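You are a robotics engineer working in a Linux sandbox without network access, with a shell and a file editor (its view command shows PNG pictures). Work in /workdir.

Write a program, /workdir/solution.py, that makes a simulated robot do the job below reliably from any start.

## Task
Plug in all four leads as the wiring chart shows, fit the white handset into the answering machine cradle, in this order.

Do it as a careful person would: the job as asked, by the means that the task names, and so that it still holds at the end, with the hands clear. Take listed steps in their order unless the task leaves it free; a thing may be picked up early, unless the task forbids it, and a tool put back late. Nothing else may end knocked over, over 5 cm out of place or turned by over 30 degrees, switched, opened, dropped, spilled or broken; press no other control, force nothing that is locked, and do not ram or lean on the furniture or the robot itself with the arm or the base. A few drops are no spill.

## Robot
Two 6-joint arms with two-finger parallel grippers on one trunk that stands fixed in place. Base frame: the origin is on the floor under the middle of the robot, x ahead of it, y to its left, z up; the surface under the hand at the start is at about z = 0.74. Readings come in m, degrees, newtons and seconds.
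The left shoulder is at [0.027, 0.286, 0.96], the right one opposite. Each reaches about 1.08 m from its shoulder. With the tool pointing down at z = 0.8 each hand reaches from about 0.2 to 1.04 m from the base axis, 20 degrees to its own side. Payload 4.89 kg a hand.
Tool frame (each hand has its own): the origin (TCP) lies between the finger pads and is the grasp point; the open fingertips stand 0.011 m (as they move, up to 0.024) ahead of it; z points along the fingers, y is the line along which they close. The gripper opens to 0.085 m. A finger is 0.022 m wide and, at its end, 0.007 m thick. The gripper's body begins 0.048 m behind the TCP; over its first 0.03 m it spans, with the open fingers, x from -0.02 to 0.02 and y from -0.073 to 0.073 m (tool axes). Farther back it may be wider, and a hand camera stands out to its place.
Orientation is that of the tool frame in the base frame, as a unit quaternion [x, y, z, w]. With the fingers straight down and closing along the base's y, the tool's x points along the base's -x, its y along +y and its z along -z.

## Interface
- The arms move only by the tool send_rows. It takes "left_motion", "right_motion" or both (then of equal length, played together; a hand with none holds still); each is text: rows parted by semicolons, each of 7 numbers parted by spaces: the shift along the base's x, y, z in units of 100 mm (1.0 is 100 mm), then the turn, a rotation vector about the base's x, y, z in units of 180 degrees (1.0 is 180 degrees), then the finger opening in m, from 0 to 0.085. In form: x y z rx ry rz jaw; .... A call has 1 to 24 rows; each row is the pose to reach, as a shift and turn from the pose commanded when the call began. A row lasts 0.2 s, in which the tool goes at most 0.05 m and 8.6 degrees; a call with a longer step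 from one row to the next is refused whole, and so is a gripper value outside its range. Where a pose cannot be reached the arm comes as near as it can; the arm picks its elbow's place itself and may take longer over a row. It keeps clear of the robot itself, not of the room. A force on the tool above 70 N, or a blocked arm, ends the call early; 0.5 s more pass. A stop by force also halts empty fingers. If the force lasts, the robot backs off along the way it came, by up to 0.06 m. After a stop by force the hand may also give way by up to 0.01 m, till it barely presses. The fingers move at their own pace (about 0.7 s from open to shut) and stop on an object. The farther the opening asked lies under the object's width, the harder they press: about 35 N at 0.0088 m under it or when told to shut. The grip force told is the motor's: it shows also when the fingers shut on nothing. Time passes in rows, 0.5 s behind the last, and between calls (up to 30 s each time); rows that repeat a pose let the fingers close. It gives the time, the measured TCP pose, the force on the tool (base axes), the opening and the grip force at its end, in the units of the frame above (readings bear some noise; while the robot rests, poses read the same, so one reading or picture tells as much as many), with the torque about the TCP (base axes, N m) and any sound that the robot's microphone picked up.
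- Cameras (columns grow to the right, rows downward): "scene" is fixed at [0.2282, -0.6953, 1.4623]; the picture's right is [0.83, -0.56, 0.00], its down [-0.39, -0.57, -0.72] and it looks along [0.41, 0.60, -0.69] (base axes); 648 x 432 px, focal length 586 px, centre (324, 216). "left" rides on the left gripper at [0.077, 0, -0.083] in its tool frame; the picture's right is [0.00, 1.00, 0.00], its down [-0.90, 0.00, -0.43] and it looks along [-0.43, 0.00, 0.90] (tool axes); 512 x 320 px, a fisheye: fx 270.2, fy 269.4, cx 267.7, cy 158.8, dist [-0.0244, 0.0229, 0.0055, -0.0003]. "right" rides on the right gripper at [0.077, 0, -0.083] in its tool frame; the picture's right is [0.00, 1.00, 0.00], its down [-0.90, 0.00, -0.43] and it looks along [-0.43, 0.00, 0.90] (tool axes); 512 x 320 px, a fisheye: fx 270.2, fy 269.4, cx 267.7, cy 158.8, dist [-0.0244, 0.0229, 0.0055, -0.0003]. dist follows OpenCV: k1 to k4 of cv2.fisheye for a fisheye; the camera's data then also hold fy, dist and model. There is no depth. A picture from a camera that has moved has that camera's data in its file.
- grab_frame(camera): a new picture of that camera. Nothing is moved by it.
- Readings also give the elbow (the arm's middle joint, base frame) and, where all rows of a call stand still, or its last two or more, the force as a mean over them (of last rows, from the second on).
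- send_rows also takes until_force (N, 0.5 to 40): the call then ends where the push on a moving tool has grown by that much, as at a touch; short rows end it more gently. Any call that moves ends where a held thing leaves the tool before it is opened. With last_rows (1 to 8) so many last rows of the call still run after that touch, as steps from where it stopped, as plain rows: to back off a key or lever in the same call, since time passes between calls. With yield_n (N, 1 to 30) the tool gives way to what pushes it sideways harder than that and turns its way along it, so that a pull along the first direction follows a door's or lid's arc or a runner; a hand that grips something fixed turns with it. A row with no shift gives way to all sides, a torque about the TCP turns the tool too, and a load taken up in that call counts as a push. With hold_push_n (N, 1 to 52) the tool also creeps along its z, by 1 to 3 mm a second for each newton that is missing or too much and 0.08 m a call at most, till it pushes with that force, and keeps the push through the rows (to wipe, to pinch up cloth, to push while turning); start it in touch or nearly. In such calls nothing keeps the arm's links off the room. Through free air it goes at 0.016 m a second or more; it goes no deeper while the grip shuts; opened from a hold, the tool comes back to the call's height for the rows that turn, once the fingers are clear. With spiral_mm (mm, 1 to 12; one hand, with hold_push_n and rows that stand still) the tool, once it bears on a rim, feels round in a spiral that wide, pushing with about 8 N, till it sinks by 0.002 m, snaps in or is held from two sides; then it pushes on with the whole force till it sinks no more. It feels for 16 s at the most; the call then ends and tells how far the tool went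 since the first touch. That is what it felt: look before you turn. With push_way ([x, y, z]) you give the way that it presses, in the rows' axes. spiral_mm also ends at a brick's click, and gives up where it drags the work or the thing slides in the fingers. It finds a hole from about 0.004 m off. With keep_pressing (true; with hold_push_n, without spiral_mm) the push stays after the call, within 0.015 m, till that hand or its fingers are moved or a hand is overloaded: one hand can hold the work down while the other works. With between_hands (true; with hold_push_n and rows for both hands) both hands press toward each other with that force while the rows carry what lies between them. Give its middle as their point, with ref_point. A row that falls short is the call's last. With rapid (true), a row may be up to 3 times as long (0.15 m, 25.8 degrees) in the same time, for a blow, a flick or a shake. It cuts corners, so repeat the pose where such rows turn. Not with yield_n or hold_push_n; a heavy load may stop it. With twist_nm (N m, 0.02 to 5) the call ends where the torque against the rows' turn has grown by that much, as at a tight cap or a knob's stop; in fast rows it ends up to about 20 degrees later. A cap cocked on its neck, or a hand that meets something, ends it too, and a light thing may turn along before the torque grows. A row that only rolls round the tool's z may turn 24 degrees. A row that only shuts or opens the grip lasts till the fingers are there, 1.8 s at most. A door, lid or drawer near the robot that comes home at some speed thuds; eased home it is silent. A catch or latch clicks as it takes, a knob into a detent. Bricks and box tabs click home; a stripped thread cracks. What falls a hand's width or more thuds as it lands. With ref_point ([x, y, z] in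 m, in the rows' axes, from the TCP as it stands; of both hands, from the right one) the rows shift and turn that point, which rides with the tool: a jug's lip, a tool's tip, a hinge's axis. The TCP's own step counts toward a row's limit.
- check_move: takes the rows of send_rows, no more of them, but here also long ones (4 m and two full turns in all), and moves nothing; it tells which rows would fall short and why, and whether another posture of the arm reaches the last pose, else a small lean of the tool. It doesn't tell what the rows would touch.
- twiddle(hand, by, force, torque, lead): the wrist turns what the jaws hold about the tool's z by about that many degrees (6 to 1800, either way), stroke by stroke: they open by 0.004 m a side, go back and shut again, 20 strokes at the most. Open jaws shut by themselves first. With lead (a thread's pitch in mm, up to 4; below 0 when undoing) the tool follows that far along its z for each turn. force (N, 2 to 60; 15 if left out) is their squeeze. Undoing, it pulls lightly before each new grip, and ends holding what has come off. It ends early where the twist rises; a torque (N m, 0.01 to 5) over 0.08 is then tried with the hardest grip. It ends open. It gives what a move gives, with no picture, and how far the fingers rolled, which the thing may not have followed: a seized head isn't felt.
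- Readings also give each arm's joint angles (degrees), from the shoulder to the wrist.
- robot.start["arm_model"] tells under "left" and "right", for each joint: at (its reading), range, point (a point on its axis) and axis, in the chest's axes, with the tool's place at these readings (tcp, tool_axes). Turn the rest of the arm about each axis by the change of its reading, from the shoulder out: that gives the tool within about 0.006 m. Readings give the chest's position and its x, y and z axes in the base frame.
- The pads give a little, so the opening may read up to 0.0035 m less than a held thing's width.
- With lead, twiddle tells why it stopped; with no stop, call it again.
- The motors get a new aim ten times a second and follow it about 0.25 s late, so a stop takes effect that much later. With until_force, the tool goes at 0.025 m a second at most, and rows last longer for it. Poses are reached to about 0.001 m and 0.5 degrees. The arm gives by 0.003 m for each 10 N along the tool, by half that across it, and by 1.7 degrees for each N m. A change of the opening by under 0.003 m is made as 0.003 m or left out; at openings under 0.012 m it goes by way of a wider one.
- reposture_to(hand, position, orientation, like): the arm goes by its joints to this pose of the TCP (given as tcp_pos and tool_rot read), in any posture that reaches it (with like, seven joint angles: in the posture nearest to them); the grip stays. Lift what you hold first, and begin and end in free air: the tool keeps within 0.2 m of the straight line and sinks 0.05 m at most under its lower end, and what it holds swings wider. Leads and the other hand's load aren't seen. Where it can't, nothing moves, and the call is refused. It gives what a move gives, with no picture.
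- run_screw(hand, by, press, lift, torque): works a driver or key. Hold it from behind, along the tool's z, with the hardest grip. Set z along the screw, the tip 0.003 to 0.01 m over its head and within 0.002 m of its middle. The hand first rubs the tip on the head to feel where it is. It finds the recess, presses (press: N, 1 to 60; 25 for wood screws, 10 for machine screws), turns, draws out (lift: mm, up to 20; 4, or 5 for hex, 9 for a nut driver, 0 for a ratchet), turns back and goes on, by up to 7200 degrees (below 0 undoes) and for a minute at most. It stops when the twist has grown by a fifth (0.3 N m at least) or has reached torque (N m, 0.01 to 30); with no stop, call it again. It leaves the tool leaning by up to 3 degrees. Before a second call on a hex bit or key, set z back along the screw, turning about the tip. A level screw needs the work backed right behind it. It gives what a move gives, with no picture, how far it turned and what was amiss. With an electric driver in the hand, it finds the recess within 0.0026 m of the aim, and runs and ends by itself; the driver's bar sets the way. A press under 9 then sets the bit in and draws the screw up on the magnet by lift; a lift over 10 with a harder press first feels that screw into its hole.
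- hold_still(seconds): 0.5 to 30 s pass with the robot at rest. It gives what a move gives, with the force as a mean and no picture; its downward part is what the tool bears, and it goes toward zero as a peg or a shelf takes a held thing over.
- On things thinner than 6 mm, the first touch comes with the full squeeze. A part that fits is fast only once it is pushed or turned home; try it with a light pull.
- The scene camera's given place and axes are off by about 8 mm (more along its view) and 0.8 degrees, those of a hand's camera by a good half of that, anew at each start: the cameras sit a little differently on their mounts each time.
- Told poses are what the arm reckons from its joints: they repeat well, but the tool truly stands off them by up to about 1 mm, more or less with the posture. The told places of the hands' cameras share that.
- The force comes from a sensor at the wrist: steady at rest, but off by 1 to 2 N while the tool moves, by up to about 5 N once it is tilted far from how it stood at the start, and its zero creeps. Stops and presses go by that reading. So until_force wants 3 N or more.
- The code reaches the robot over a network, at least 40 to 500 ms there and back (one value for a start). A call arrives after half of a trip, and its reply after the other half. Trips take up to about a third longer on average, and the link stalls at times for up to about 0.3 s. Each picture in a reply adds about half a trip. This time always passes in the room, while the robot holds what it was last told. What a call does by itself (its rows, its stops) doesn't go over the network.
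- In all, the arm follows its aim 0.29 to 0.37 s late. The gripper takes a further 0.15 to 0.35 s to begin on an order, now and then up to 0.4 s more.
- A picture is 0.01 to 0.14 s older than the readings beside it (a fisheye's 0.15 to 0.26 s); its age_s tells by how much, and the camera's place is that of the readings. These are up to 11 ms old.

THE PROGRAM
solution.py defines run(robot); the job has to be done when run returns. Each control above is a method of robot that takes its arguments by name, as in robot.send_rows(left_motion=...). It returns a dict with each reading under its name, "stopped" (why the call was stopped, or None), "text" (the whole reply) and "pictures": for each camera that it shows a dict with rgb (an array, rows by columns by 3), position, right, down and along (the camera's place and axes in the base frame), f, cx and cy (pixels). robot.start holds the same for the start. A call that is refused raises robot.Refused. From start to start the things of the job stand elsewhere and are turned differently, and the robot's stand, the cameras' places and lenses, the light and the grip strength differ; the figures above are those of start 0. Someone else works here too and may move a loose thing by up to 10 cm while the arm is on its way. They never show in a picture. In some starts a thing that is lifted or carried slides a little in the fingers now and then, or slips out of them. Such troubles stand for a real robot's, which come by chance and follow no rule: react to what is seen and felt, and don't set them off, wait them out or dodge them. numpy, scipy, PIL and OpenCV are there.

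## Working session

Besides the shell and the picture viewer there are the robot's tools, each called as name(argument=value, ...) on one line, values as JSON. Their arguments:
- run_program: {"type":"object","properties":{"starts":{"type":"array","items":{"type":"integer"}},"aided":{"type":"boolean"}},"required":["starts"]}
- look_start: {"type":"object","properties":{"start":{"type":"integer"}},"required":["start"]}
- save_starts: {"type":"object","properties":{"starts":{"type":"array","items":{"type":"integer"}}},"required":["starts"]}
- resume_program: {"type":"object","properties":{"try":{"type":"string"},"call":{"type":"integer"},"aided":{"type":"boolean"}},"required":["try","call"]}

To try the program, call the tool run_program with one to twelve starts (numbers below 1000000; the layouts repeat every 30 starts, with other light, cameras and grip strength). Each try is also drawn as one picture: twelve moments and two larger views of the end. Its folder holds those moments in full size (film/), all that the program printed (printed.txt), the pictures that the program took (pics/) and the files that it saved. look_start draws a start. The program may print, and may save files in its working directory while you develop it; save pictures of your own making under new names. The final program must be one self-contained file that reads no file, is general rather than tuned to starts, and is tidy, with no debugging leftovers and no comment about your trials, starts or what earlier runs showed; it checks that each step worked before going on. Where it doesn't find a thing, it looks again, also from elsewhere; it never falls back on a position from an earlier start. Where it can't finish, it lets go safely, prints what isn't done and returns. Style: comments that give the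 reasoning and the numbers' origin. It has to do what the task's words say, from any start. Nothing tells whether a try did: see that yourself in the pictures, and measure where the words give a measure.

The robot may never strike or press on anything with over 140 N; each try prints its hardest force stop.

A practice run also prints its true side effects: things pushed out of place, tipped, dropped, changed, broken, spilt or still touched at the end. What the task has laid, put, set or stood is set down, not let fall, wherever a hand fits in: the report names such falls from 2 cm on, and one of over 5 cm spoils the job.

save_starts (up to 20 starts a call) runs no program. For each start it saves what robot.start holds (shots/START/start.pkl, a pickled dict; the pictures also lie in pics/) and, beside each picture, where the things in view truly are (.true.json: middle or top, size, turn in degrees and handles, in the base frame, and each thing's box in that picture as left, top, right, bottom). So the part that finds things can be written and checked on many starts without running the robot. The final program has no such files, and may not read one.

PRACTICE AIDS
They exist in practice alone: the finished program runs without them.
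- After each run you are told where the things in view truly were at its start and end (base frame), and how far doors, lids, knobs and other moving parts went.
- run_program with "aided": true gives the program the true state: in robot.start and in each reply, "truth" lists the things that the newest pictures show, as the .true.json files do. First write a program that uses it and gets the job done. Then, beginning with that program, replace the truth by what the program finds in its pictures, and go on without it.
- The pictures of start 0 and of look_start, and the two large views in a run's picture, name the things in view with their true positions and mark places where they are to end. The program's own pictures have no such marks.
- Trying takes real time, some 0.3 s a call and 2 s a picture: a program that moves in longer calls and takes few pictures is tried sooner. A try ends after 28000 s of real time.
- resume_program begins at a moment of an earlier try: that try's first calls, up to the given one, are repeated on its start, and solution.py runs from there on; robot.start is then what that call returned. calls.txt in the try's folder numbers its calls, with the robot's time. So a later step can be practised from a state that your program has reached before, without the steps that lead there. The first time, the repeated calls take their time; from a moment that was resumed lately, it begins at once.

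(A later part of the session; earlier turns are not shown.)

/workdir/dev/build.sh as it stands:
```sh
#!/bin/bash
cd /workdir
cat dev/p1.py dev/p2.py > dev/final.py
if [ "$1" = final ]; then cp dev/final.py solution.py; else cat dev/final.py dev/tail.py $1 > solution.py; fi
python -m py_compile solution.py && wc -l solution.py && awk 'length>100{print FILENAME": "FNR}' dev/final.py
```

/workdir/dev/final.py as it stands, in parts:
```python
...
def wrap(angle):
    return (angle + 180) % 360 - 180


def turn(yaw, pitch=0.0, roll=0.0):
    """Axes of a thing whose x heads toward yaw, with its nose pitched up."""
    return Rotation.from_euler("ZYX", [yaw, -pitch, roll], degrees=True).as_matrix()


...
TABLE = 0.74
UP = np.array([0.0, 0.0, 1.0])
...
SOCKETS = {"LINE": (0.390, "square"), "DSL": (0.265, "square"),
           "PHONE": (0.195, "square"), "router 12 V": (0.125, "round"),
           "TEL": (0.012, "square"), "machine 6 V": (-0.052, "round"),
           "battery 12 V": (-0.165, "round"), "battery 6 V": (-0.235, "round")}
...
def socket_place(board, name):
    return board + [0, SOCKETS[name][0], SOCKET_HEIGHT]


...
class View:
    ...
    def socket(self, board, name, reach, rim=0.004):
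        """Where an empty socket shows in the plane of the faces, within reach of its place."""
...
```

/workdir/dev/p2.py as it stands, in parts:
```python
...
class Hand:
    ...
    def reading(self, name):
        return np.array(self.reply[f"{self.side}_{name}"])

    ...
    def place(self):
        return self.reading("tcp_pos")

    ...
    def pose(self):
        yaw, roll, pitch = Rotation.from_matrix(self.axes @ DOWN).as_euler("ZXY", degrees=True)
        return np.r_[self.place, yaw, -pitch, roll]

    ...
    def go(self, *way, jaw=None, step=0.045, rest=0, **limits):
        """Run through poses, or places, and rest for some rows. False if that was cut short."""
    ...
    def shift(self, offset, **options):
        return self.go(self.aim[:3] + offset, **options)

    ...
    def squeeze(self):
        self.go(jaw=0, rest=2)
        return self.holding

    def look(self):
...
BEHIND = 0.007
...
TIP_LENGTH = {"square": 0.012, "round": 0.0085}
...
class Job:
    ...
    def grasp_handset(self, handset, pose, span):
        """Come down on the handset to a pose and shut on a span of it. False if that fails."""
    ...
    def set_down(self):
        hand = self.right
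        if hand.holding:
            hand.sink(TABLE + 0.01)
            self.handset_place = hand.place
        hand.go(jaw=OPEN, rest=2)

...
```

```bash
cd /workdir; sed -n 361,700p dev/p2.py; cat dev/tail.py; cat dev/hook_base.py dev/hook_b.py; cat dev/hook_hs.py
```

```text
        # Below the devices' tops the hand reaches 58 mm sideways and its camera 120 mm back.
        yaws = np.radians(np.arange(MOST_YAW + 1))
        ahead = np.maximum(0.058 * np.sin(yaws) + 0.008, 0.03 * np.sin(yaws) - 0.12 * np.cos(yaws))
        most = max(np.sum(ahead < self.board[0] - plug.centre[0]) - 1, 0)
        twist = min(0, -180, 180, key=lambda twist: max(abs(plug.yaw + twist) - most, 0))
        return np.clip(plug.yaw + twist, -most, most), twist

    def look_again(self, plug):
        """The plug as the hand sees it now, or None if it isn't there."""
        high = np.minimum(plug.centre + 0.03, self.board + [NEAREST, 1, 0])
        plugs = self.hand.look().find(plug.shape, plug.centre - 0.03, high, 2)
        return plugs[0] if plugs and plugs[0].score > 0.6 else None

    def grasp_plug(self, plug, goal):
        """Take a plug off the table with the arm that suits it and its goal. None if missed."""
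        yaw, _ = self.grasp_yaw(plug)
        above = [*(plug.centre + 0.03 * heading(yaw))[:2], TRAVEL, yaw, 10, 0]
        hand = self.nearest_hand(above, [*goal[:2], 0.85, 0, LEAN, 0])
        hand.travel(above, PLUG_JAW)
        expected, plug = plug.centre, self.look_again(plug)  # from above: right along its axis
        if plug is None:
            self.mistaken.append(expected)
            return None
        yaw, twist = self.grasp_yaw(plug)
        skew = abs(plug.yaw + twist - yaw)  # a plug taken askew turns into line as the jaws shut
        jaw = PLUG_JAW + 0.03 * np.sin(np.radians(skew))
        tcp = np.r_[(plug.centre - BEHIND * heading(yaw) * (twist == 0))[:2], TABLE + TIP_HEIGHT]
        way_in = tool_axes(yaw, LEAN, 0)[:, 2]
        start = tcp - 0.065 * way_in
        hand.go([*start[:2], TRAVEL, yaw, LEAN, 0], jaw=jaw)
        if not hand.go(start, step=0.02, rest=1, until_force=8):
            return None
        # From in line with the fingers: right sideways. The two looks differ along the plug if
        # it rides on a cord, by 0.6 of its rise, and by far more if it has been moved.
        near = self.look_again(plug)
        along, aside, _ = (near.centre - plug.centre) @ turn(yaw) if near else np.zeros(3)
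        if np.hypot(along, aside) > 0.015:
            return None
        tcp += aside * heading(yaw + 90)
        hand.go(tcp - 0.065 * way_in)
        if hand.go(tcp - 0.003 * way_in, step=0.005, until_force=4):
            hand.sink(tcp[2] - 0.004)
        rise = hand.place[2] - tcp[2]  # a cord under a finger makes 3 mm, another plug 13
        hand.shift(0.0015 * UP)  # lest the fingers, which advance as they shut, rub on the table
        if rise > 0.016 or not hand.squeeze():
            hand.withdraw(PLUG_JAW)
            return None
        looks_agree = bool(near) and abs(along) < 0.0045 and abs(wrap(near.yaw - plug.yaw)) < 20
        true = (looks_agree and twist == 0 and skew < 10 and rise < 0.0025
                and abs(hand.reading("finger_gap") - width(plug.shape)) < 0.0018)
        return Grip(twist, hand.place[2] - plug.centre[2], true)

    def carry_plug(self, grip, spots, height):
        """Carry the plug over (x, y, yaw) from the board. False if it snagged or got away."""
        hand = self.hand
        way = [[*(hand.board[:2] + [x, y]), height, np.clip(yaw + grip.twist, -110, 110), LEAN, 0]
               for x, y, yaw in spots]
        # A dragged cord pulls with a few newtons; more means it is caught or at its end.
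        return hand.go([*hand.aim[:2], height], *way, step=0.02, until_force=12) and hand.holding

    def free_spot(self, lead, grip):
        """An (x, y, yaw) from the board for the held plug: near by, but off every cord."""
        nearest = -100 if grip.twist else -60  # mm; a hand turned round needs room for its camera
        grid = box(range(-280, -20, 2), range(-400, 560, 2), [2]).reshape(130, -1, 3)
        cords = np.max([self.overview.sample(self.overview.tone(colour), self.board + grid)
                        for colour in PLUGS], 0)
        room = 0.002 * cv2.distanceTransform((cords < 0.3).astype(np.uint8), cv2.DIST_L2, 3)
        room = cv2.erode(room, np.ones((17, 1)))  # all along the plug
        # The cord is sure to reach any place toward the middle between its sockets.
        middle = [-0.08, np.mean([SOCKETS[name][0] for name in lead.sockets]), 0]
        cost = (np.linalg.norm(self.board + grid - [*self.hand.place[:2], TABLE], axis=-1)
                + 0.7 * np.linalg.norm(grid - middle, axis=-1)
                + 10 * np.maximum(0.028 - room, 0) + (grid[..., 0] > nearest / 1000))
        return *grid.reshape(-1, 3)[cost.argmin(), :2], 0

    def lay_plug(self, grip, spot):
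        """Lay the plug at an (x, y, yaw) from the board, or where it snags. False if it is lost."""
        hand = self.hand
        if hand.holding:
            self.carry_plug(grip, [spot], max(hand.aim[2], 0.795))
        held = hand.holding
        if held:
            hand.sink(TABLE + TIP_HEIGHT - 0.004)
            hand.shift(0.001 * UP)
        hand.withdraw(PLUG_JAW + 0.004)
        return held

    def insert(self, grip, socket):
        """Bring the held plug before its socket, sight that between the fingers, and push."""
        hand = self.hand
        # Heights count from the table that the fingers have touched: that is surer than a look.
        pivot = socket_place(np.r_[hand.board[:2], TABLE], socket) + [HOME, 0, 0]
        hand.go(pivot + [-0.032, 0, grip.height], step=0.02, rest=1)
        seen = hand.look().socket(hand.board, socket, 0.003, rim=0.001)
        if seen is not None:
            pivot[1] = seen[1]
        # The plug may have pitched between the pads, mostly nose up, and force on the face would
        # twist it further. So light pushes first feel for the pitch at which its tip goes in:
        # 5 degrees move it by 2.5 mm, half of what the opening catches. Failing all, it is level.
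        short = TIP_LENGTH[SOCKETS[socket][1]]  # of home, when the tip bears on the face
        for pitch in 0, 5, 10, -5, 15, -10, 0:
            home = pivot + grip.height * turn(0, -pitch)[:, 2]
            hand.go([home[0] - 0.018, *hand.aim[1:3]],
                    [*(home - [0.018, 0, 0]), 0, LEAN - pitch, 0], step=0.01)
            if not hand.holding:
                return False
            if self.press(home, 8):
                return self.leave_plugged(socket)
            if home[0] - hand.place[0] < short - 0.002:
                break
            short = max(short, home[0] - hand.place[0])
        return self.push(socket, home)

    def press(self, home, force):
        """Aim past home by what the arm and the pads give under a force. True at a snap."""
        self.hand.go(home + [0.008 + 0.0005 * force, 0, 0], step=0.004, until_force=force)
        return "snap" in self.hand.reply["text"]

    def push(self, socket, home):
        """Push the plug in, hardest only if it is nearly there, or else back it out again."""
        hand = self.hand
        if self.press(home, 30) or (hand.place[0] > home[0] - 0.005 and self.press(home, 40)):
            return self.leave_plugged(socket)
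        hand.go(home - [0.035, 0, 0], step=0.01)
        return False

    def leave_plugged(self, socket):
        hand = self.hand
        self.press(hand.aim[:3], 15)  # a light latch takes up to 2 mm before the plug is fully in
        hand.go(jaw=PLUG_JAW + 0.004, rest=2)
        hand.shift([-0.012, 0, 0.05], step=0.01, until_force=8)
        self.plugged.add(socket)
        return True

    def press_home(self, lead, socket):
        """Take hold of a plug that hangs in its socket and push it on, or else lay it down."""
        home = socket_place(self.board, socket) + [HOME, 0, 0.019]
        above = [*(home + [-0.022, 0, 0.06]), 0, LEAN, 0]
        hand = self.nearest_hand(above)
        hand.travel(above, PLUG_JAW)
        hand.go(home - [0.006, 0, 0], step=0.005, until_force=4)
        if not (hand.squeeze() and self.push(socket, home - [0.003, 0, 0])):
            grip = Grip(0, 0.019, False)
            self.lay_plug(grip, self.free_spot(lead, grip))

    # The handset

    def spot_handset(self, place):
        """The likeliest handset in a look from above a place, or None."""
        hand = self.use(self.right)
        hand.travel([place[0] + 0.055, place[1], 1.0, 0, 0, 0])  # the camera rides 77 mm behind
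        view = hand.look()
        finds = [thing for shape in (STANDING, FLAT, ON_EDGE)
                 for thing in view.find(shape, place - 0.22, place + 0.22, 2)]
        return max((thing for thing in finds if thing.score > 0.5),
                   key=lambda thing: thing.score, default=None)

    def find_handset(self):
        """Seen from aside a standing handset can pass for a lying one: two looks have to agree."""
        # The camera sees from 5 cm behind such a place to some 20 cm ahead and aside. Close to
        # the devices, a handset shows against the bare table only from right above.
        lookouts = [(x, y) for y in (-0.42, -0.15, 0.12) for x in (-0.12, -0.02, -0.25)]
        lookouts.insert(2, (0.07, -0.42))  # beside the board
        for place in [self.handset_place] + [self.board + [x, y, 0] for x, y in lookouts]:
            last = self.spot_handset(place)
            for _ in range(3):
                handset = last and self.spot_handset(last.centre)
                if (handset and handset.shape is last.shape
                        and np.linalg.norm(handset.centre - last.centre) < 0.006):
                    return handset
                last = handset
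        return None

    def ready_handset(self, clear_of):
        """Have the handset stand right of y = clear_of, keypad to the robot, and return it."""
        hand = self.right
        for _ in range(8):
            handset = self.find_handset()
            if handset is None:
                return None
            if handset.shape is not STANDING:
                self.stand_up(handset)
                continue
            self.handset_place = handset.centre
            # Face its nearer broad side: if that shows no display, the other one has it.
            yaw = (handset.yaw + 90) % 180 - 90
            hand.travel([*(handset.centre - 0.025 * heading(yaw))[:2], TRAVEL, yaw, 25, 0])
            view = hand.look()
            if view.shows_display(handset.centre, turn(yaw, roll=180)):
                self.lay_over(handset._replace(yaw=yaw))
            elif not view.shows_display(handset.centre, turn(yaw)):
                self.park(handset._replace(yaw=wrap(yaw + 180)))
            elif abs(yaw) > 50 or handset.centre[1] - self.board[1] > clear_of:
                self.park(handset._replace(yaw=yaw))
            else:
                return handset._replace(yaw=yaw)
        return None

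    def grasp_handset(self, handset, pose, span):
        """Come down on the handset to a pose and shut on a span of it. False if that fails."""
        hand = self.right
        # First see that it is still there: from straight above, where its lit top stands out.
        hand.travel([*(handset.centre + 0.055 * heading(pose[3]))[:2], 0.94, pose[3], 0, 0])
        view = hand.look()
        now = view.fit(view.tone("white"), handset)
        if now.score < 0.4 or np.linalg.norm(now.centre - handset.centre) > 0.008:
            return False
        jaw = min(span + 0.026, OPEN)
        hand.go([*pose[:2], TRAVEL, *pose[3:]], jaw=jaw)
        if (hand.go(pose, step=0.01, until_force=4) and hand.squeeze()
                and abs(hand.reading("finger_gap") - span) < 0.004):
            return True
        hand.go(jaw=jaw, rest=2)
        return False

    def move_handset(self, handset, pose, span, *way):
        """Grasp the handset, carry it along a way, and lower it till the table bears it."""
        if self.grasp_handset(handset, pose, span):
            self.right.go(*way, step=0.03)
            self.set_down()

    def set_down(self):
        hand = self.right
        if hand.holding:
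            hand.sink(TABLE + 0.01)
            self.handset_place = hand.place
        hand.go(jaw=OPEN, rest=2)

    def park(self, handset):
        """Stand the handset at its parking place with the keypad to the robot."""
        # Grip the pair of sides that keeps the wrist within a quarter turn before and after.
        quarters = min(range(-2, 3), key=lambda k: max(abs(handset.yaw - 90 * k), abs(90 * k)))
        x, y, _ = handset.centre
        pose = [x, y, 0.870, handset.yaw - 90 * quarters, 0, 0]  # the pads just below its top
        # Lifted by 2 cm it passes over plugs, but has to go round the board.
        clear = min(x, self.board[0] - 0.07) if y - self.board[1] > -0.35 else x
        self.move_handset(handset, pose, 0.028 if quarters % 2 else 0.048, [x, y, 0.89],
                          [clear, y, 0.89], [*(self.board + PARKING)[:2], 0.89, -90 * quarters])

    def stand_up(self, handset):
        """Lay a fallen handset along y in the open, then raise it by its top end."""
        hand, span = self.right, width(handset.shape)
        x, y, z = handset.centre
        yaw = (handset.yaw + 90) % 180 - 90
        hand.travel([x, y, TRAVEL, yaw, 0, 0])
        view = hand.look()
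        # Its top is the end with the display or, if that is hidden, the end that fell outward.
        top = max(yaw, yaw + 180, key=lambda top: (
            view.shows_display(handset.centre, turn(top, -90)),
            heading(top) @ (handset.centre - self.handset_place)))
        low = max(z, TABLE + 0.023)  # the fingertips stay off the table
        side, clearing = np.copysign(90, yaw), self.board + CLEARING
        self.move_handset(handset, [x, y, low, yaw, 0, 0], span, [x, y, 0.83],
                          [clearing[0], y, 0.83], [*clearing[:2], 0.83, side],
                          [*clearing[:2], low + 0.02])
        top = wrap(top + side - yaw)
        laid = handset._replace(centre=np.r_[clearing[:2], z], yaw=top)
        # A quarter turn of the hand, from leaning back to leaning forward, brings it upright.
        x, y, _ = clearing + 0.055 * heading(top)
        self.move_handset(laid, [x, y, low, top, -50, 0], span, [x, y, 0.915],
                          [*(self.board + PARKING)[:2], 0.915, 0, 40])

    def lay_over(self, handset):
        """Lay a handset that stands on its head on its back, where its display tells its ends."""
        x, y, _ = handset.centre - 0.009 * heading(handset.yaw)
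        over = self.board + CLEARING + 0.055 * heading(90)
        self.move_handset(handset, [x, y, 0.870, handset.yaw, 40, 0], 0.048, [x, y, 0.915],
                          [*over[:2], 0.915, 90, -50], [*over[:2], 0.79])

    def cradle(self, handset):
        """Carry the standing handset to the cradle and seat it. True if it stays there."""
        hand = self.right
        # With the hand leaning by 25 degrees its camera sees the whole keypad.
        pose = [*(handset.centre - 0.005 * heading(handset.yaw))[:2], 0.872, handset.yaw, 25, 0]
        if not self.grasp_handset(handset, pose, 0.048):
            return False
        # The fingers have centred it. From here on its keys tell how it slides between them.
        aside = heading(hand.pose[3] + 90)
        centre = handset.centre + aside * ((hand.place - handset.centre) @ aside)
        reference = hand.look(), centre, turn(hand.pose[3])
        held = (centre - hand.place) @ hand.axes, hand.axes.T @ reference[2]
        floor = hand.board + CRADLE_FLOOR

        def locate():
            """The middle of the handset's foot and its pitch, or None if it isn't recognised."""
            centre, axes, match = hand.look().follow_front(
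                reference, hand.place + hand.axes @ held[0], hand.axes @ held[1])
            foot = centre - STANDING.height * axes[:, 2]
            return (foot, np.degrees(np.arcsin(axes[2, 0]))) if match > 0.75 else None

        def steer(goal):
            """Bring the foot to a goal with the handset upright. False if that can't be seen."""
            for _ in range(4):
                if not (seen := hand.holding and locate()):
                    return False
                foot, pitch = seen
                if np.abs(foot - goal)[[0, 2]].max() < 0.0012 and abs(pitch) < 1.5:
                    break
                x, _, z = goal + turn(0, -pitch) @ (hand.place - foot)
                hand.go([x, goal[1], z, 0, hand.pose[4] - pitch, 0], step=0.02, rest=1)
            return True

        def seated():
            seen = locate()
            return bool(seen) and np.abs(seen[0] - floor).max() < 0.005 and abs(seen[1]) < 6

        hover = floor + (CRADLE_DEPTH + 0.018) * UP
        height = pose[2] - TABLE + hover[2]
        hand.go([*pose[:2], height], [self.board[0] - 0.06, floor[1], height, 0, 25, 0],
                step=0.03, rest=1)
        for nudge in 0, 0.002, -0.002:
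            if not steer(hover + [nudge, 0, 0]):
                break
            hand.sink(hand.aim[2] - 0.055)
            hand.shift(-0.02 * UP, step=0.004, until_force=15)  # home against the contacts
            if seated():
                hand.go(jaw=OPEN, rest=2)
                stays = seated()
                hand.shift([-0.04, 0, 0.07])
                return stays
            hand.shift(0.03 * UP, step=0.01, rest=1)
        if hand.holding:  # back to the table, for a fresh grip
            goal = self.board + PARKING
            hand.go([*hand.aim[:2], height + 0.02], [*goal[:2], height + 0.02], [*goal[:2], 0.92])
        self.set_down()
        return False


def run(robot):
    job = Job(robot)
    try:
        job.work()
    except (Unfinished, robot.Refused) as reason:
        print(f"Stopped: {reason}")
    for hand in job.left, job.right:
        job.retire(hand)
    undone = job.left_undone()
    print("Not done: " + "; ".join(undone) if undone else "All leads and the handset are in.")


# ---- development only
import sys as _sys, time as _time, pickle as _pickle, traceback as _tb
np.set_printoptions(precision=4, suppress=True, linewidth=220)
_LOG = []; _TXT = []; _J = {}
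def _say(*a): _TXT.append(' '.join(str(x) for x in a))
def _fmt(x):
    if isinstance(x, Thing):
        b = _J['job'].board if _J['job'].board is not None else np.zeros(3)
        n = {id(STANDING): 'stand', id(FLAT): 'flat', id(ON_EDGE): 'edge'}.get(id(x.shape), x.shape.colour)
        return f"{n}({x.centre[0]-b[0]:.4f},{x.centre[1]-b[1]:.4f},{x.yaw:.0f},s{x.score:.2f})"
    if isinstance(x, Grip): return f"Grip(tw{x.twist},h{x.height:.4f},{x.true})"
    if isinstance(x, Lead): return x.sockets[0]
    if isinstance(x, Shape): return x.colour
    if isinstance(x, Hand): return x.side
    if isinstance(x, View): return 'view'
    if isinstance(x, (list, tuple)): return '[' + ','.join(_fmt(y) for y in x) + ']'
    if isinstance(x, np.ndarray): return str(np.round(x, 4).tolist()) if x.size < 10 and x.ndim == 1 else f'pitch{np.degrees(np.arcsin(x[2,0])):.1f}' if x.shape == (3, 3) else 'arr'
    if isinstance(x, float): return f'{x:.4g}'
    return str(x)
def _trace(cls, name, pre=True):
    f = getattr(cls, name)
    def g(self, *a, **k):
        if pre: _say('>>', name, _fmt(a))
        r = f(self, *a, **k); _say('<<', name, _fmt(r)); _J.setdefault('n', {}); _J['n'][name] = _J['n'].get(name, 0) + 1
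        return r
    setattr(cls, name, g)
for _n in 'calibrate empty_sockets make_room_for_green connect loose_plugs grasp_plug lay_plug insert press_home find_handset ready_handset grasp_handset park stand_up lay_over cradle'.split(): _trace(Job, _n)
for _n in 'look_again spot_handset carry_plug next_end free_spot'.split(): _trace(Job, _n, False)
for _n in 'find follow_front shows_display'.split(): _trace(View, _n, False)
_init = Job.__init__
def _init2(self, robot): _J['job'] = self; _init(self, robot)
Job.__init__ = _init2
class _Proxy:
    def __init__(s, r):
        s.r = r; s.start = {k: v for k, v in r.start.items() if k != 'truth'}; s.Refused = r.Refused; s.last = s.start; s.n = 0; s.ev = []
        s.T = r.start.get('truth'); s.dump()
    def dump(s):
        if not s.T: return
        c = [t for t in s.T if 'cradle' in t['name']]
        if c: s.b = np.array(c[0]['top']) - [.039, 0, 0]
        if hasattr(s, 'b'):
            t = '      T ' + ' '.join(f"{t['name'][:3] if 'green' not in t['name'] else 'grn'}({t['centre'][0]-s.b[0]:.3f},{t['centre'][1]-s.b[1]:.3f},{t['centre'][2]:.3f},{(t['yaw']+270)%360-180:.0f},{t['tilt']})" for t in s.T if 'plug' in t['name'] or 'handset' in t['name'])
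            old = getattr(s, 'old', '').split(); s.old = t
            new = [w for w in t.split() if w not in old]
            if new: _say('      T', *new)
    def who(s):
        f = _sys._getframe(2)
        while f and (f.f_code.co_name in ('look', 'go', 'send', 'shift', 'travel', 'sink', 'squeeze', 'press', '_drop_go', 'rise', '<genexpr>', 'g')): f = f.f_back
        return f.f_code.co_name
    def send_rows(s, **k):
        r = s.r.send_rows(**k); s.last = r; s.n += 1
        h = 'left' if 'left_motion' in k else 'right'; b = _J['job'].board if _J['job'].board is not None else np.zeros(3)
        extra = [l.replace("the force on the tool changed by as much as was asked", "FORCE").split('; the commanded')[0][:140] for l in r['text'].split('\n') if not l.startswith(('stops so far', 'left_', 'right_', 'chest', 'clock', 'left j', 'right j'))]
        for e in extra:
            if 'FORCE' not in e and 'snap' not in e and 'truth' not in e: s.ev.append(f"{s.n}:{s.who()}:{e[:70]}")
        yaw, roll, pitch = Rotation.from_matrix(Rotation.from_quat(r[h + '_tool_rot']).as_matrix() @ DOWN).as_euler("ZXY", degrees=True)
        _say(f"    c{s.n} t{r['clock']} {h[0]} {s.who()}", np.array(r[h + '_tcp_pos']) - [b[0], b[1], 0], f'{yaw:.0f} {-pitch:.0f}', 'F', r[h + '_ft_force'], 'gap', r[h + '_finger_gap'], extra or '')
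        return {a: v for a, v in r.items() if a != 'truth'}
    def grab_frame(s, camera):
        r = s.r.grab_frame(camera=camera); s.n += 1; h = getattr(_J['job'], camera)
        _say(f'    c{s.n} pic{len(_LOG)} {s.who()}')
        _LOG.append((s.who(), camera, r, {**{k: v for k, v in s.last.items() if k != 'pictures'}, 'mount': h.mount, 'board': h.board}))
        s.T = r.get('truth'); s.dump()
        return {a: v for a, v in r.items() if a != 'truth'}
_run = run
def run(robot):
    t = _time.time(); p = _Proxy(robot)
    try: _run(p)
    except Exception: print(_tb.format_exc()[-900:]); _say(_tb.format_exc())
    finally:
        j = _J['job']
        _say('boards', j.left.board, j.right.board, getattr(p, 'b', None), j.left.mount, j.right.mount)
        _pickle.dump(_LOG[:170], open('log.pkl', 'wb')); open('trace.txt', 'w').write('\n'.join(_TXT) + '\n')
        n = _J.get('n', {})
        print(f"real {_time.time()-t:.0f} cpu {_time.process_time():.0f} sim {p.last['clock']} pics {len(_LOG)}", {k: n.get(k, 0) for k in ('grasp_plug', 'insert', 'lay_plug', 'park', 'cradle')}, p.ev[:6])

def _restore(robot, lb, rb, lm, rm, plugged, hand='right', hs=(-0.12, -0.46)):
    job = Job(robot)
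    job.left.board, job.right.board, job.left.mount, job.right.mount = map(np.array, (lb, rb, lm, rm))
    job.board = job.right.board; job.plugged = set(plugged); job.hand = getattr(job, hand)
    job.handset_place = job.board + [*hs, 0]; robot.b = job.board + [0.001, 0, 0]
    return job
def _scene(robot, name=None):
    r = robot.r.grab_frame(camera='scene'); robot.T = r.get('truth'); robot.dump()
    if name: cv2.imwrite(name + '.png', r['pictures']['scene']['rgb'][:, :, ::-1])
def _run(robot):
    job = _restore(robot, [0.6894,0.0201,0.7406],[0.6893,0.0207,0.7412],[-0.0029,0.0011,-0.0025,0.001,0.0047,-0.0038],[0.0002,-0.0054,-0.008,-0.0031,-0.0053,-0.0107], ['LINE','DSL','PHONE','TEL'])
    hand = job.right; hand.jaw = 0; sock = 'machine 6 V'; grip = Grip(0, 0.0207, True)
    for k in range(4):
        home = socket_place(hand.board, sock) + [HOME, 0, grip.height + 0.0025]
        hand.go(home - [0.032, 0, 0], step=0.02)
        for f in 8, 30, 40: hand.go(home + [0.008 + 0.0005 * f, 0, 0], step=0.004, until_force=f)
        hand.go(home - [0.035, 0, 0], step=0.01)
        job.lay_plug(grip, (-0.06, -0.058 - 0.04 * (k % 2), 0))
        plug = job.loose_plugs(SIX_VOLT, 2)[0]
        grip = job.grasp_plug(plug, socket_place(job.board, sock))
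        job.carry_plug(grip, [(-0.058, SOCKETS[sock][0], 0)], 0.83)
    n = len(_TXT)
    print(job.insert(grip, sock))
    hand.look()
    print('\n'.join(l[:110] for l in _TXT[n:]))

_go = Hand.go
def _drop_go(self, *way, **k):
    if _sys._getframe(1).f_code.co_name == 'cradle' and len(way) == 2 and not _J.get('dropped'):
        _J['dropped'] = True
        rng = np.random.default_rng(int(abs(self.board.sum() * 1e9)) % 2**31); f = rng.uniform(0.4, 2)
        a = np.array(self.aim); b = np.r_[way[0], a[3:]]; c = np.array(way[1])
        _go(self, *([a + f * (b - a)] if f < 1 else [b, b + (f - 1) * (c - b)]), step=0.03)
        _say('DROP', f); print('DROP', round(f, 2)); _go(self, jaw=0.06, rest=1); _go(self, self.aim[:3] + [0, 0, 0.03]); _go(self, jaw=0, rest=2)
        return False
    return _go(self, *way, **k)
Hand.go = _drop_go
```

```bash
cd /workdir; cp dev/p2.py dev/p2_v3.py; python - <<'E'
s=open('dev/p2.py').read()
old=s[s.index("        # Heights count from the table that the fingers"):s.index("            hand.go([home[0] - 0.018, *hand.aim[1:3]],")]
new='''        # Heights count from the table that the fingers have touched: that is surer than a look.
        # The heel is the back of the plug's body, 26 mm from the face once it is home.
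        heel = socket_place(np.r_[hand.board[:2], TABLE], socket) - [0.026, 0, 0]
        from_heel = np.array([0.013 - BEHIND, 0, grip.height])
        hand.go(heel + from_heel - [0.032, 0, 0], step=0.02, rest=1)
        seen = hand.look().socket(hand.board, socket, 0.003, rim=0.001)
        if seen is not None:
            heel[1] = seen[1]
        # Its cord may have pitched the plug about its heel, mostly nose up, and force on the face
        # would twist it further. So light pushes first feel for the pitch at which the tip goes
        # in: 5 degrees move it by 3 mm, and the opening catches 4. Failing all, it is level.
        short = TIP_LENGTH[SOCKETS[socket][1]]  # of home, when the tip bears on the face
        for pitch in 0, 5, -5, 10, 15, 20, 0:
            home = heel + turn(0, -pitch) @ from_heel
'''
s=s.replace(old,new)
open('dev/p2.py','w').write(s)
E
cat dev/hook_base.py dev/hook_b.py > dev/_h.py; dev/build.sh dev/_h.py; ls runs | tail -20
```

```text
1229 solution.py
017_start174
017_start177
017_start179
018_start179
018_start180
018_start184
018_start185
018_start187
018_start190
018_start192
018_start195
018_start199
018_start202
018_start206
018_start209
019_start202
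020_start202
021_start202
022_start202
023_start202
```

resume_program(try="018_start202", call=176, aided=true)

```text
start 202: the program ran to its end; ended at 543 s after 109 calls; force stops 0; side effects: none; picture: runs/024_start202/film.png
truly, at the start (base frame, m): grey lead middle [0.46, 0.323, 0.743]; grey plug middle [0.532, 0.406, 0.746], turned -60.0 degrees; grey plug middle [0.568, 0.344, 0.746], turned -60.0 degrees; green lead middle [0.464, 0.144, 0.743]; green plug middle [0.574, 0.143, 0.746], turned -110.0 degrees; green plug middle [0.55, 0.075, 0.746], turned -110.0 degrees; black lead middle [0.508, 0.23, 0.743]; black plug middle [0.608, 0.271, 0.746], turned -87.0 degrees; black plug middle [0.612, 0.199, 0.746], turned -87.0 degrees; black lead middle [0.484, -0.193, 0.743]; black plug middle [0.581, -0.143, 0.746], turned -82.0 degrees; black plug middle [0.59, -0.214, 0.746], turned -82.0 degrees; white handset middle [0.719, -0.388, 0.814], turned 32.0 degrees; answering machine cradle top [0.73, 0.02, 0.824], turned -90.0 degrees
truly, at the end (base frame, m): grey lead middle [0.579, 0.348, 0.766]; grey plug middle [0.678, 0.41, 0.788], turned -90.0 degrees; grey plug middle [0.678, 0.285, 0.788], turned -90.0 degrees; green lead middle [0.585, 0.123, 0.768]; green plug middle [0.678, 0.215, 0.788], turned -90.0 degrees; green plug middle [0.678, 0.032, 0.788], turned -90.0 degrees; black lead middle [0.486, 0.314, 0.743]; black plug middle [0.604, 0.271, 0.746], turned -119.0 degrees; black plug middle [0.489, 0.201, 0.746], turned -157.0 degrees; black lead middle [0.554, -0.08, 0.761]; black plug middle [0.676, -0.032, 0.788], turned -90.0 degrees; black plug middle [0.597, -0.207, 0.747], turned -140.0 degrees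; white handset middle [0.569, -0.44, 0.814], turned -90.0 degrees; answering machine cradle top [0.73, 0.02, 0.824], turned -90.0 degrees; wiring chart middle [0.963, 0.113, 0.873], turned -89.0 degrees
True
>> insert [Grip(tw0,h0.0207,True),machine 6 V]
    c93 t520.6 r insert [-0.0518 -0.0522  0.809 ] -0 15 F [0.1, -0.1, 0.6] gap 0.0124 
    c94 pic12 insert
      T bla(-0.047,-0.052,0.791,0,105) bla(-0.094,-0.228,0.746,-40,90)
    c95 t522.0 r insert [-0.0382 -0.0521  0.8089] -0 15 F [0.0, -0.2, 0.3] gap 0.0124 
    c96 t523.6 r insert [-0.029  -0.0519  0.8078] -0 15 F [-0.7, -0.8, 0.1] gap 0.0124 ['stopped in row 5 (rig
    c97 t524.7 r insert [-0.0361 -0.0518  0.809 ] -0 10 F [0.1, 0.2, 0.8] gap 0.0124 
    c98 t526.2 r insert [-0.0276 -0.0519  0.8086] -0 10 F [-1.6, 0.2, 0.1] gap 0.0124 ['stopped in row 5 (righ
    c99 t527.8 r insert [-0.0402 -0.0524  0.8103] -0 20 F [0.3, -0.2, 0.9] gap 0.0124 
    c100 t529.4 r insert [-0.03   -0.052   0.8087] -0 20 F [-1.1, 0.2, 0.5] gap 0.0124 ['stopped in row 5 (rig
    c101 t531.0 r insert [-0.0343 -0.0524  0.8083] -0 5 F [0.2, 0.2, 0.0] gap 0.0124 
    c102 t532.6 r insert [-0.025  -0.0524  0.8056] -0 5 F [0.6, -0.7, -2.2] gap 0.0124 ['stopped in row 5 (rig
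    c103 t533.7 r insert [-0.0331 -0.0518  0.809 ] 0 0 F [0.4, -0.3, 0.0] gap 0.0124 
    c104 t535.4 r insert [-0.0202 -0.0521  0.8079] -0 0 F [3.6, 0.0, -1.4] gap 0.0124 ['stopped in row 5 (righ
    c105 t537.3 r push [-0.0141 -0.0522  0.8067] -0 -1 F [-0.5, -0.5, -1.0] gap 0.0124 ['heard: snap', 'stoppe
    c106 t538.5 r leave_plugged [-0.0141 -0.0522  0.8067] 0 -1 F [-2.4, -3.6, -0.1] gap 0.0124 ['stopped in ro
    c107 t540.1 r leave_plugged [-0.0137 -0.0512  0.8078] 0 -0 F [-0.2, -0.1, -0.5] gap 0.0284 
    c108 t542.9 r leave_plugged [-0.0259 -0.0516  0.857 ] 0 -0 F [0.5, 0.2, -0.8] gap 0.0284 
<< insert True
    c109 pic13 _run
      T bla(-0.015,-0.052,0.788,0,92) bla(-0.094,-0.227,0.747,-50,90)
real 260 cpu 3 sim 542.9 pics 14 {'grasp_plug': 4, 'insert': 1, 'lay_plug': 4, 'park': 0, 'cradle': 0} []
```

```bash
cd /workdir; n=$(grep -n DROP runs/018_start199/trace.txt | head -1 | cut -d: -f1); tail -n +$n runs/018_start199/trace.txt | grep -v "<< find \|pic" | cut -c1-170 | head -75
```

```text
DROP 1.2862203710981466
    c269 t650.7 r _drop_go [-0.1057 -0.3283  1.    ] -0 25 F [-0.5, 0.2, -2.0] gap 0.0605 ['heard: thud']
    c270 t652.0 r _drop_go [-0.1063 -0.3281  1.0302] -0 25 F [-0.5, 0.3, -1.6] gap 0.0605 
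    c271 t654.3 r _drop_go [-0.1063 -0.328   1.03  ] -0 25 F [-0.5, 0.2, -2.0] gap 0.0 
    c272 t656.8 r _drop_go [-0.1063 -0.328   1.03  ] -0 25 F [-0.4, 0.2, -2.1] gap 0.0853 
<< cradle False
>> ready_handset []
>> find_handset []
    c273 t659.3 r _drop_go [-0.0652 -0.4601  0.9998] -0 0 F [-0.2, 0.4, 0.7] gap 0.0853 
      T whi(-0.005,-0.345,0.754,-11,90)
<< spot_handset flat(-0.0037,-0.3426,-10,s0.95)
    c275 t663.0 r _drop_go [ 0.0515 -0.3425  0.9999] -0 0 F [0.1, 0.8, 0.0] gap 0.0847 
<< spot_handset flat(-0.0055,-0.3438,-11,s0.96)
<< find_handset flat(-0.0055,-0.3438,-11,s0.96)
>> stand_up [flat(-0.0055,-0.3438,-11,s0.96)]
    c277 t666.5 r _drop_go [-0.0054 -0.3439  0.9303] -10 0 F [-0.1, 0.4, 0.5] gap 0.0847 
<< shows_display True
<< shows_display False
>> grasp_handset [flat(-0.0055,-0.3438,-11,s0.96),[0.7552,-0.4648,0.763,-10.61,0,0],0.048]
    c279 t669.5 r _drop_go [ 0.0482 -0.3543  0.94  ] -10 -0 F [-0.1, 0.8, 0.2] gap 0.0853 
    c281 t672.5 r _drop_go [-0.0054 -0.344   0.9301] -10 0 F [-0.2, 0.7, 0.6] gap 0.0741 
    c282 t680.4 r _drop_go [-0.0055 -0.3441  0.7669] -10 -0 F [-0.4, -0.3, 2.2] gap 0.0741 ['stopped in row 17 (right hand): FORCE']
    c283 t682.0 r _drop_go [-0.0055 -0.344   0.767 ] -10 -0 F [-0.2, -0.5, 1.5] gap 0.0741 
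<< grasp_handset False
>> grasp_handset [flat(-0.2000,-0.4200,-90,s0.96),[0.5606,-0.596,0.763,-90,-50,0],0.048]
    c284 t686.5 r _drop_go [-0.1998 -0.4751  0.9401] -90 -0 F [0.3, 1.1, 0.4] gap 0.0853 
<< grasp_handset False
<< stand_up None
>> find_handset []
    c286 t691.6 r _drop_go [-0.0647 -0.4601  0.9999] -0 -0 F [-0.2, 1.0, 1.3] gap 0.0853 
<< spot_handset flat(-0.0048,-0.3422,-10,s0.95)
    c288 t695.4 r _drop_go [ 0.0503 -0.3416  0.9999] -0 0 F [-0.2, 0.9, 0.6] gap 0.0853 
<< spot_handset flat(-0.0055,-0.3437,-11,s0.96)
<< find_handset flat(-0.0055,-0.3437,-11,s0.96)
>> stand_up [flat(-0.0055,-0.3437,-11,s0.96)]
    c290 t698.8 r _drop_go [-0.0058 -0.3437  0.9303] -11 0 F [-0.2, 0.3, 0.7] gap 0.0853 
<< shows_display True
<< shows_display False
>> grasp_handset [flat(-0.0055,-0.3437,-11,s0.96),[0.7551,-0.4647,0.763,-10.65,0,0],0.048]
    c292 t701.7 r _drop_go [ 0.0484 -0.3544  0.94  ] -11 0 F [-0.2, 0.8, 0.4] gap 0.0853 
    c294 t704.1 r _drop_go [-0.0058 -0.344   0.9303] -11 0 F [-0.2, 0.9, 0.8] gap 0.0741 
    c295 t712.1 r _drop_go [-0.0053 -0.3441  0.767 ] -11 -0 F [-0.5, 0.2, 2.2] gap 0.0741 ['stopped in row 17 (right hand): FORCE']
    c296 t713.6 r _drop_go [-0.0052 -0.344   0.7671] -11 0 F [0.2, 0.2, 1.7] gap 0.0741 
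<< grasp_handset False
>> grasp_handset [flat(-0.2000,-0.4200,-90,s0.96),[0.5606,-0.596,0.763,-90,-50,0],0.048]
    c297 t718.1 r _drop_go [-0.2    -0.4747  0.9399] -90 0 F [0.1, 0.5, 0.5] gap 0.0853 
<< grasp_handset False
<< stand_up None
>> find_handset []
    c299 t723.1 r _drop_go [-0.0642 -0.4601  1.0001] 0 -0 F [0.0, 0.0, 0.3] gap 0.0853 
<< spot_handset flat(-0.0040,-0.3429,-10,s0.95)
    c301 t726.9 r _drop_go [ 0.0507 -0.342   0.9998] 0 -0 F [0.2, 0.8, 0.5] gap 0.0853 
<< spot_handset flat(-0.0054,-0.3438,-11,s0.97)
<< find_handset flat(-0.0054,-0.3438,-11,s0.97)
>> stand_up [flat(-0.0054,-0.3438,-11,s0.97)]
    c303 t730.2 r _drop_go [-0.0051 -0.344   0.9301] -11 -0 F [0.1, 1.2, 0.5] gap 0.0853 
<< shows_display True
<< shows_display False
>> grasp_handset [flat(-0.0054,-0.3438,-11,s0.97),[0.7552,-0.4648,0.763,-10.6,0,0],0.048]
    c305 t733.2 r _drop_go [ 0.0486 -0.354   0.9397] -11 -0 F [-0.1, 0.6, 0.7] gap 0.0853 
    c307 t735.5 r _drop_go [-0.0053 -0.3434  0.9301] -11 0 F [0.6, 0.8, 0.0] gap 0.0741 
    c308 t743.5 r _drop_go [-0.0049 -0.3439  0.767 ] -11 -0 F [0.5, 0.4, 1.5] gap 0.0741 ['stopped in row 17 (right hand): FORCE']
    c309 t745.0 r _drop_go [-0.0049 -0.3438  0.7671] -11 -0 F [-0.1, 0.3, 1.4] gap 0.0741 
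<< grasp_handset False
>> grasp_handset [flat(-0.2000,-0.4200,-90,s0.97),[0.5606,-0.596,0.763,-90,-50,0],0.048]
    c310 t749.5 r _drop_go [-0.2006 -0.4751  0.9403] -90 -0 F [-0.3, 0.8, 0.5] gap 0.0853 
<< grasp_handset False
<< stand_up None
>> find_handset []
    c312 t754.7 r _drop_go [-0.0651 -0.4597  0.9997] 0 -0 F [-0.4, 0.6, 0.9] gap 0.0853 
<< spot_handset flat(-0.0039,-0.3428,-10,s0.95)
    c314 t758.4 r _drop_go [ 0.0512 -0.3428  1.    ] 0 -0 F [-0.3, 0.7, 0.5] gap 0.0853 
<< spot_handset flat(-0.0056,-0.3437,-11,s0.96)
<< find_handset flat(-0.0056,-0.3437,-11,s0.96)
>> stand_up [flat(-0.0056,-0.3437,-11,s0.96)]
```

```bash
cd /workdir; n=$(grep -n DROP runs/018_start195/trace.txt | head -1 | cut -d: -f1); tail -n +$n runs/018_start195/trace.txt | grep -v "<< find \|pic" | cut -c1-200 | head -45
```

```text
DROP 1.9667349589633756
    c270 t649.6 r _drop_go [-0.0622 -0.0151  0.9992] -0 25 F [-0.2, 0.1, 0.6] gap 0.0604 ['heard: thud']
    c271 t651.0 r _drop_go [-0.0621 -0.015   1.0298] -0 25 F [-0.2, 0.3, 1.0] gap 0.0604 
    c272 t653.3 r _drop_go [-0.0621 -0.015   1.0296] -0 25 F [0.2, 0.2, 1.0] gap 0.0 
    c273 t655.7 r _drop_go [-0.0621 -0.015   1.0296] -0 25 F [0.0, 0.3, 0.8] gap 0.0851 
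<< cradle False
>> ready_handset []
>> find_handset []
    c274 t659.4 r _drop_go [-0.0649 -0.46    0.9995] -0 -0 F [-0.1, 0.3, 0.3] gap 0.0851 
      T grn(-0.013,0.012,0.787,-2,92) bla(-0.014,0.125,0.788,1,91) bla(-0.015,-0.164,0.788,-2,90) whi(-0.099,0.029,0.762,-60,91)
<< spot_handset None
    c276 t662.2 r _drop_go [-0.0652 -0.4197  0.9999] -0 -0 F [0.0, 0.0, 0.1] gap 0.0851 
<< spot_handset None
    c278 t665.3 r _drop_go [ 0.0353 -0.4195  0.9998] -0 -0 F [-0.4, 0.3, 0.0] gap 0.0851 
<< spot_handset None
    c280 t668.4 r _drop_go [ 0.1251 -0.4202  0.9998] -0 -0 F [-0.2, 0.4, 0.4] gap 0.0851 
<< spot_handset None
    c282 t672.6 r _drop_go [-0.1956 -0.4197  1.0001] -0 -0 F [0.1, 0.1, 0.5] gap 0.0851 
<< spot_handset None
    c284 t676.5 r _drop_go [-0.0653 -0.1499  1.0001] 0 0 F [-0.1, 0.3, 0.1] gap 0.0851 
<< spot_handset flat(-0.0970,0.0345,-60,s0.98)
    c286 t680.5 r _drop_go [-0.0417  0.0343  1.0001] 0 0 F [-0.3, 0.3, 0.3] gap 0.0851 
<< spot_handset flat(-0.0997,0.0279,-60,s0.95)
    c288 t683.7 r _drop_go [-0.0448  0.0277  1.    ] 0 0 F [0.0, 0.6, 0.4] gap 0.0851 
<< spot_handset flat(-0.0995,0.0280,-60,s0.96)
<< find_handset flat(-0.0995,0.0280,-60,s0.96)
>> stand_up [flat(-0.0995,0.0280,-60,s0.96)]
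    c290 t688.5 r _drop_go [-0.0991  0.0277  0.9301] -61 0 F [-0.4, 0.0, 0.2] gap 0.0851 
<< shows_display False
<< shows_display False
>> grasp_handset [flat(-0.0995,0.0280,-60,s0.96),[0.6598,0.119,0.763,-60.47,0,0],0.048]
    c292 t691.4 r _drop_go [-0.0723 -0.0196  0.9401] -61 -0 F [0.0, 0.7, 0.4] gap 0.0851 
    c294 t694.5 r _drop_go [-0.0992  0.0278  0.9299] -61 -0 F [0.0, -0.1, 0.4] gap 0.0739 
    c295 t702.3 r _drop_go [-0.0993  0.0282  0.7635] -61 -0 F [0.2, 0.6, 1.7] gap 0.0742 
    c296 t708.6 r _drop_go [-0.0978  0.0288  0.7653] -61 -0 F [3.0, 0.7, 4.7] gap 0.0528 
    c297 t711.4 r _drop_go [-0.0977  0.0289  0.7656] -61 -0 F [-0.2, 0.5, 0.6] gap 0.0739 
<< grasp_handset False
>> grasp_handset [flat(-0.2000,-0.4200,90,s0.96),[0.5593,-0.274,0.763,90,-50,0],0.048]
    c298 t717.4 r _drop_go [-0.1959 -0.346   0.9368] 83 0 F [-0.1, 0.6, 0.2] gap 0.0848 
    c299 t719.1 r _drop_go [-0.2002 -0.3647  0.9401] 90 0 F [-0.1, 0.5, -0.2] gap 0.0848 
      T grn(-0.013,0.013,0.787,-2,92) bla(-0.015,0.124,0.788,3,91) bla(-0.015,-0.164,0.788,-3,90) whi(-0.101,0.027,0.760,-59,91)
<< grasp_handset False
<< stand_up None
>> find_handset []
    c301 t724.3 r _drop_go [-0.0653 -0.46    1.0006] -0 -0 F [-0.7, 0.8, 0.3] gap 0.0848 
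```

```bash
cd /workdir; python - <<'E'
s=open('dev/p2.py').read()
old=s[s.index("        if (hand.go(pose, step=0.01, until_force=4) and hand.squeeze()"):s.index("    def set_down(self):")]
new='''        if not hand.go(pose, step=0.01, until_force=4):
            hand.shift(0.004 * UP)  # a finger is on a cord or a ledge, and advances as it shuts
        # From 12 mm too high the fingertips still reach the middle of a handset that lies flat.
        if (hand.place[2] < pose[2] + 0.012 and hand.squeeze()
                and abs(hand.reading("finger_gap") - span) < 0.005):
            return True
        hand.go(jaw=jaw, rest=2)
        return False

    def move_handset(self, handset, pose, span, *way):
        """Grasp the handset, carry it along a way, and set it down, early if a cord holds it."""
        if not self.grasp_handset(handset, pose, span):
            return False
        arrived = self.right.go(*way, step=0.03, until_force=25) and self.right.holding
        self.set_down()
        return arrived

'''
s=s.replace(old,new)
old=s[s.index("        self.move_handset(handset, [x, y, low, yaw, 0, 0], span, [x, y, 0.83],"):s.index("        top = wrap(top + side - yaw)")]
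new='''        if not self.move_handset(handset, [x, y, low, yaw, 0, 0], span, [x, y, 0.83],
                                 [clearing[0], y, 0.83], [*clearing[:2], 0.83, side],
                                 [*clearing[:2], low + 0.02]):
            return
'''
s=s.replace(old,new)
open('dev/p2.py','w').write(s)
E
dev/build.sh dev/hook_hs.py
```

```text
1221 solution.py
```

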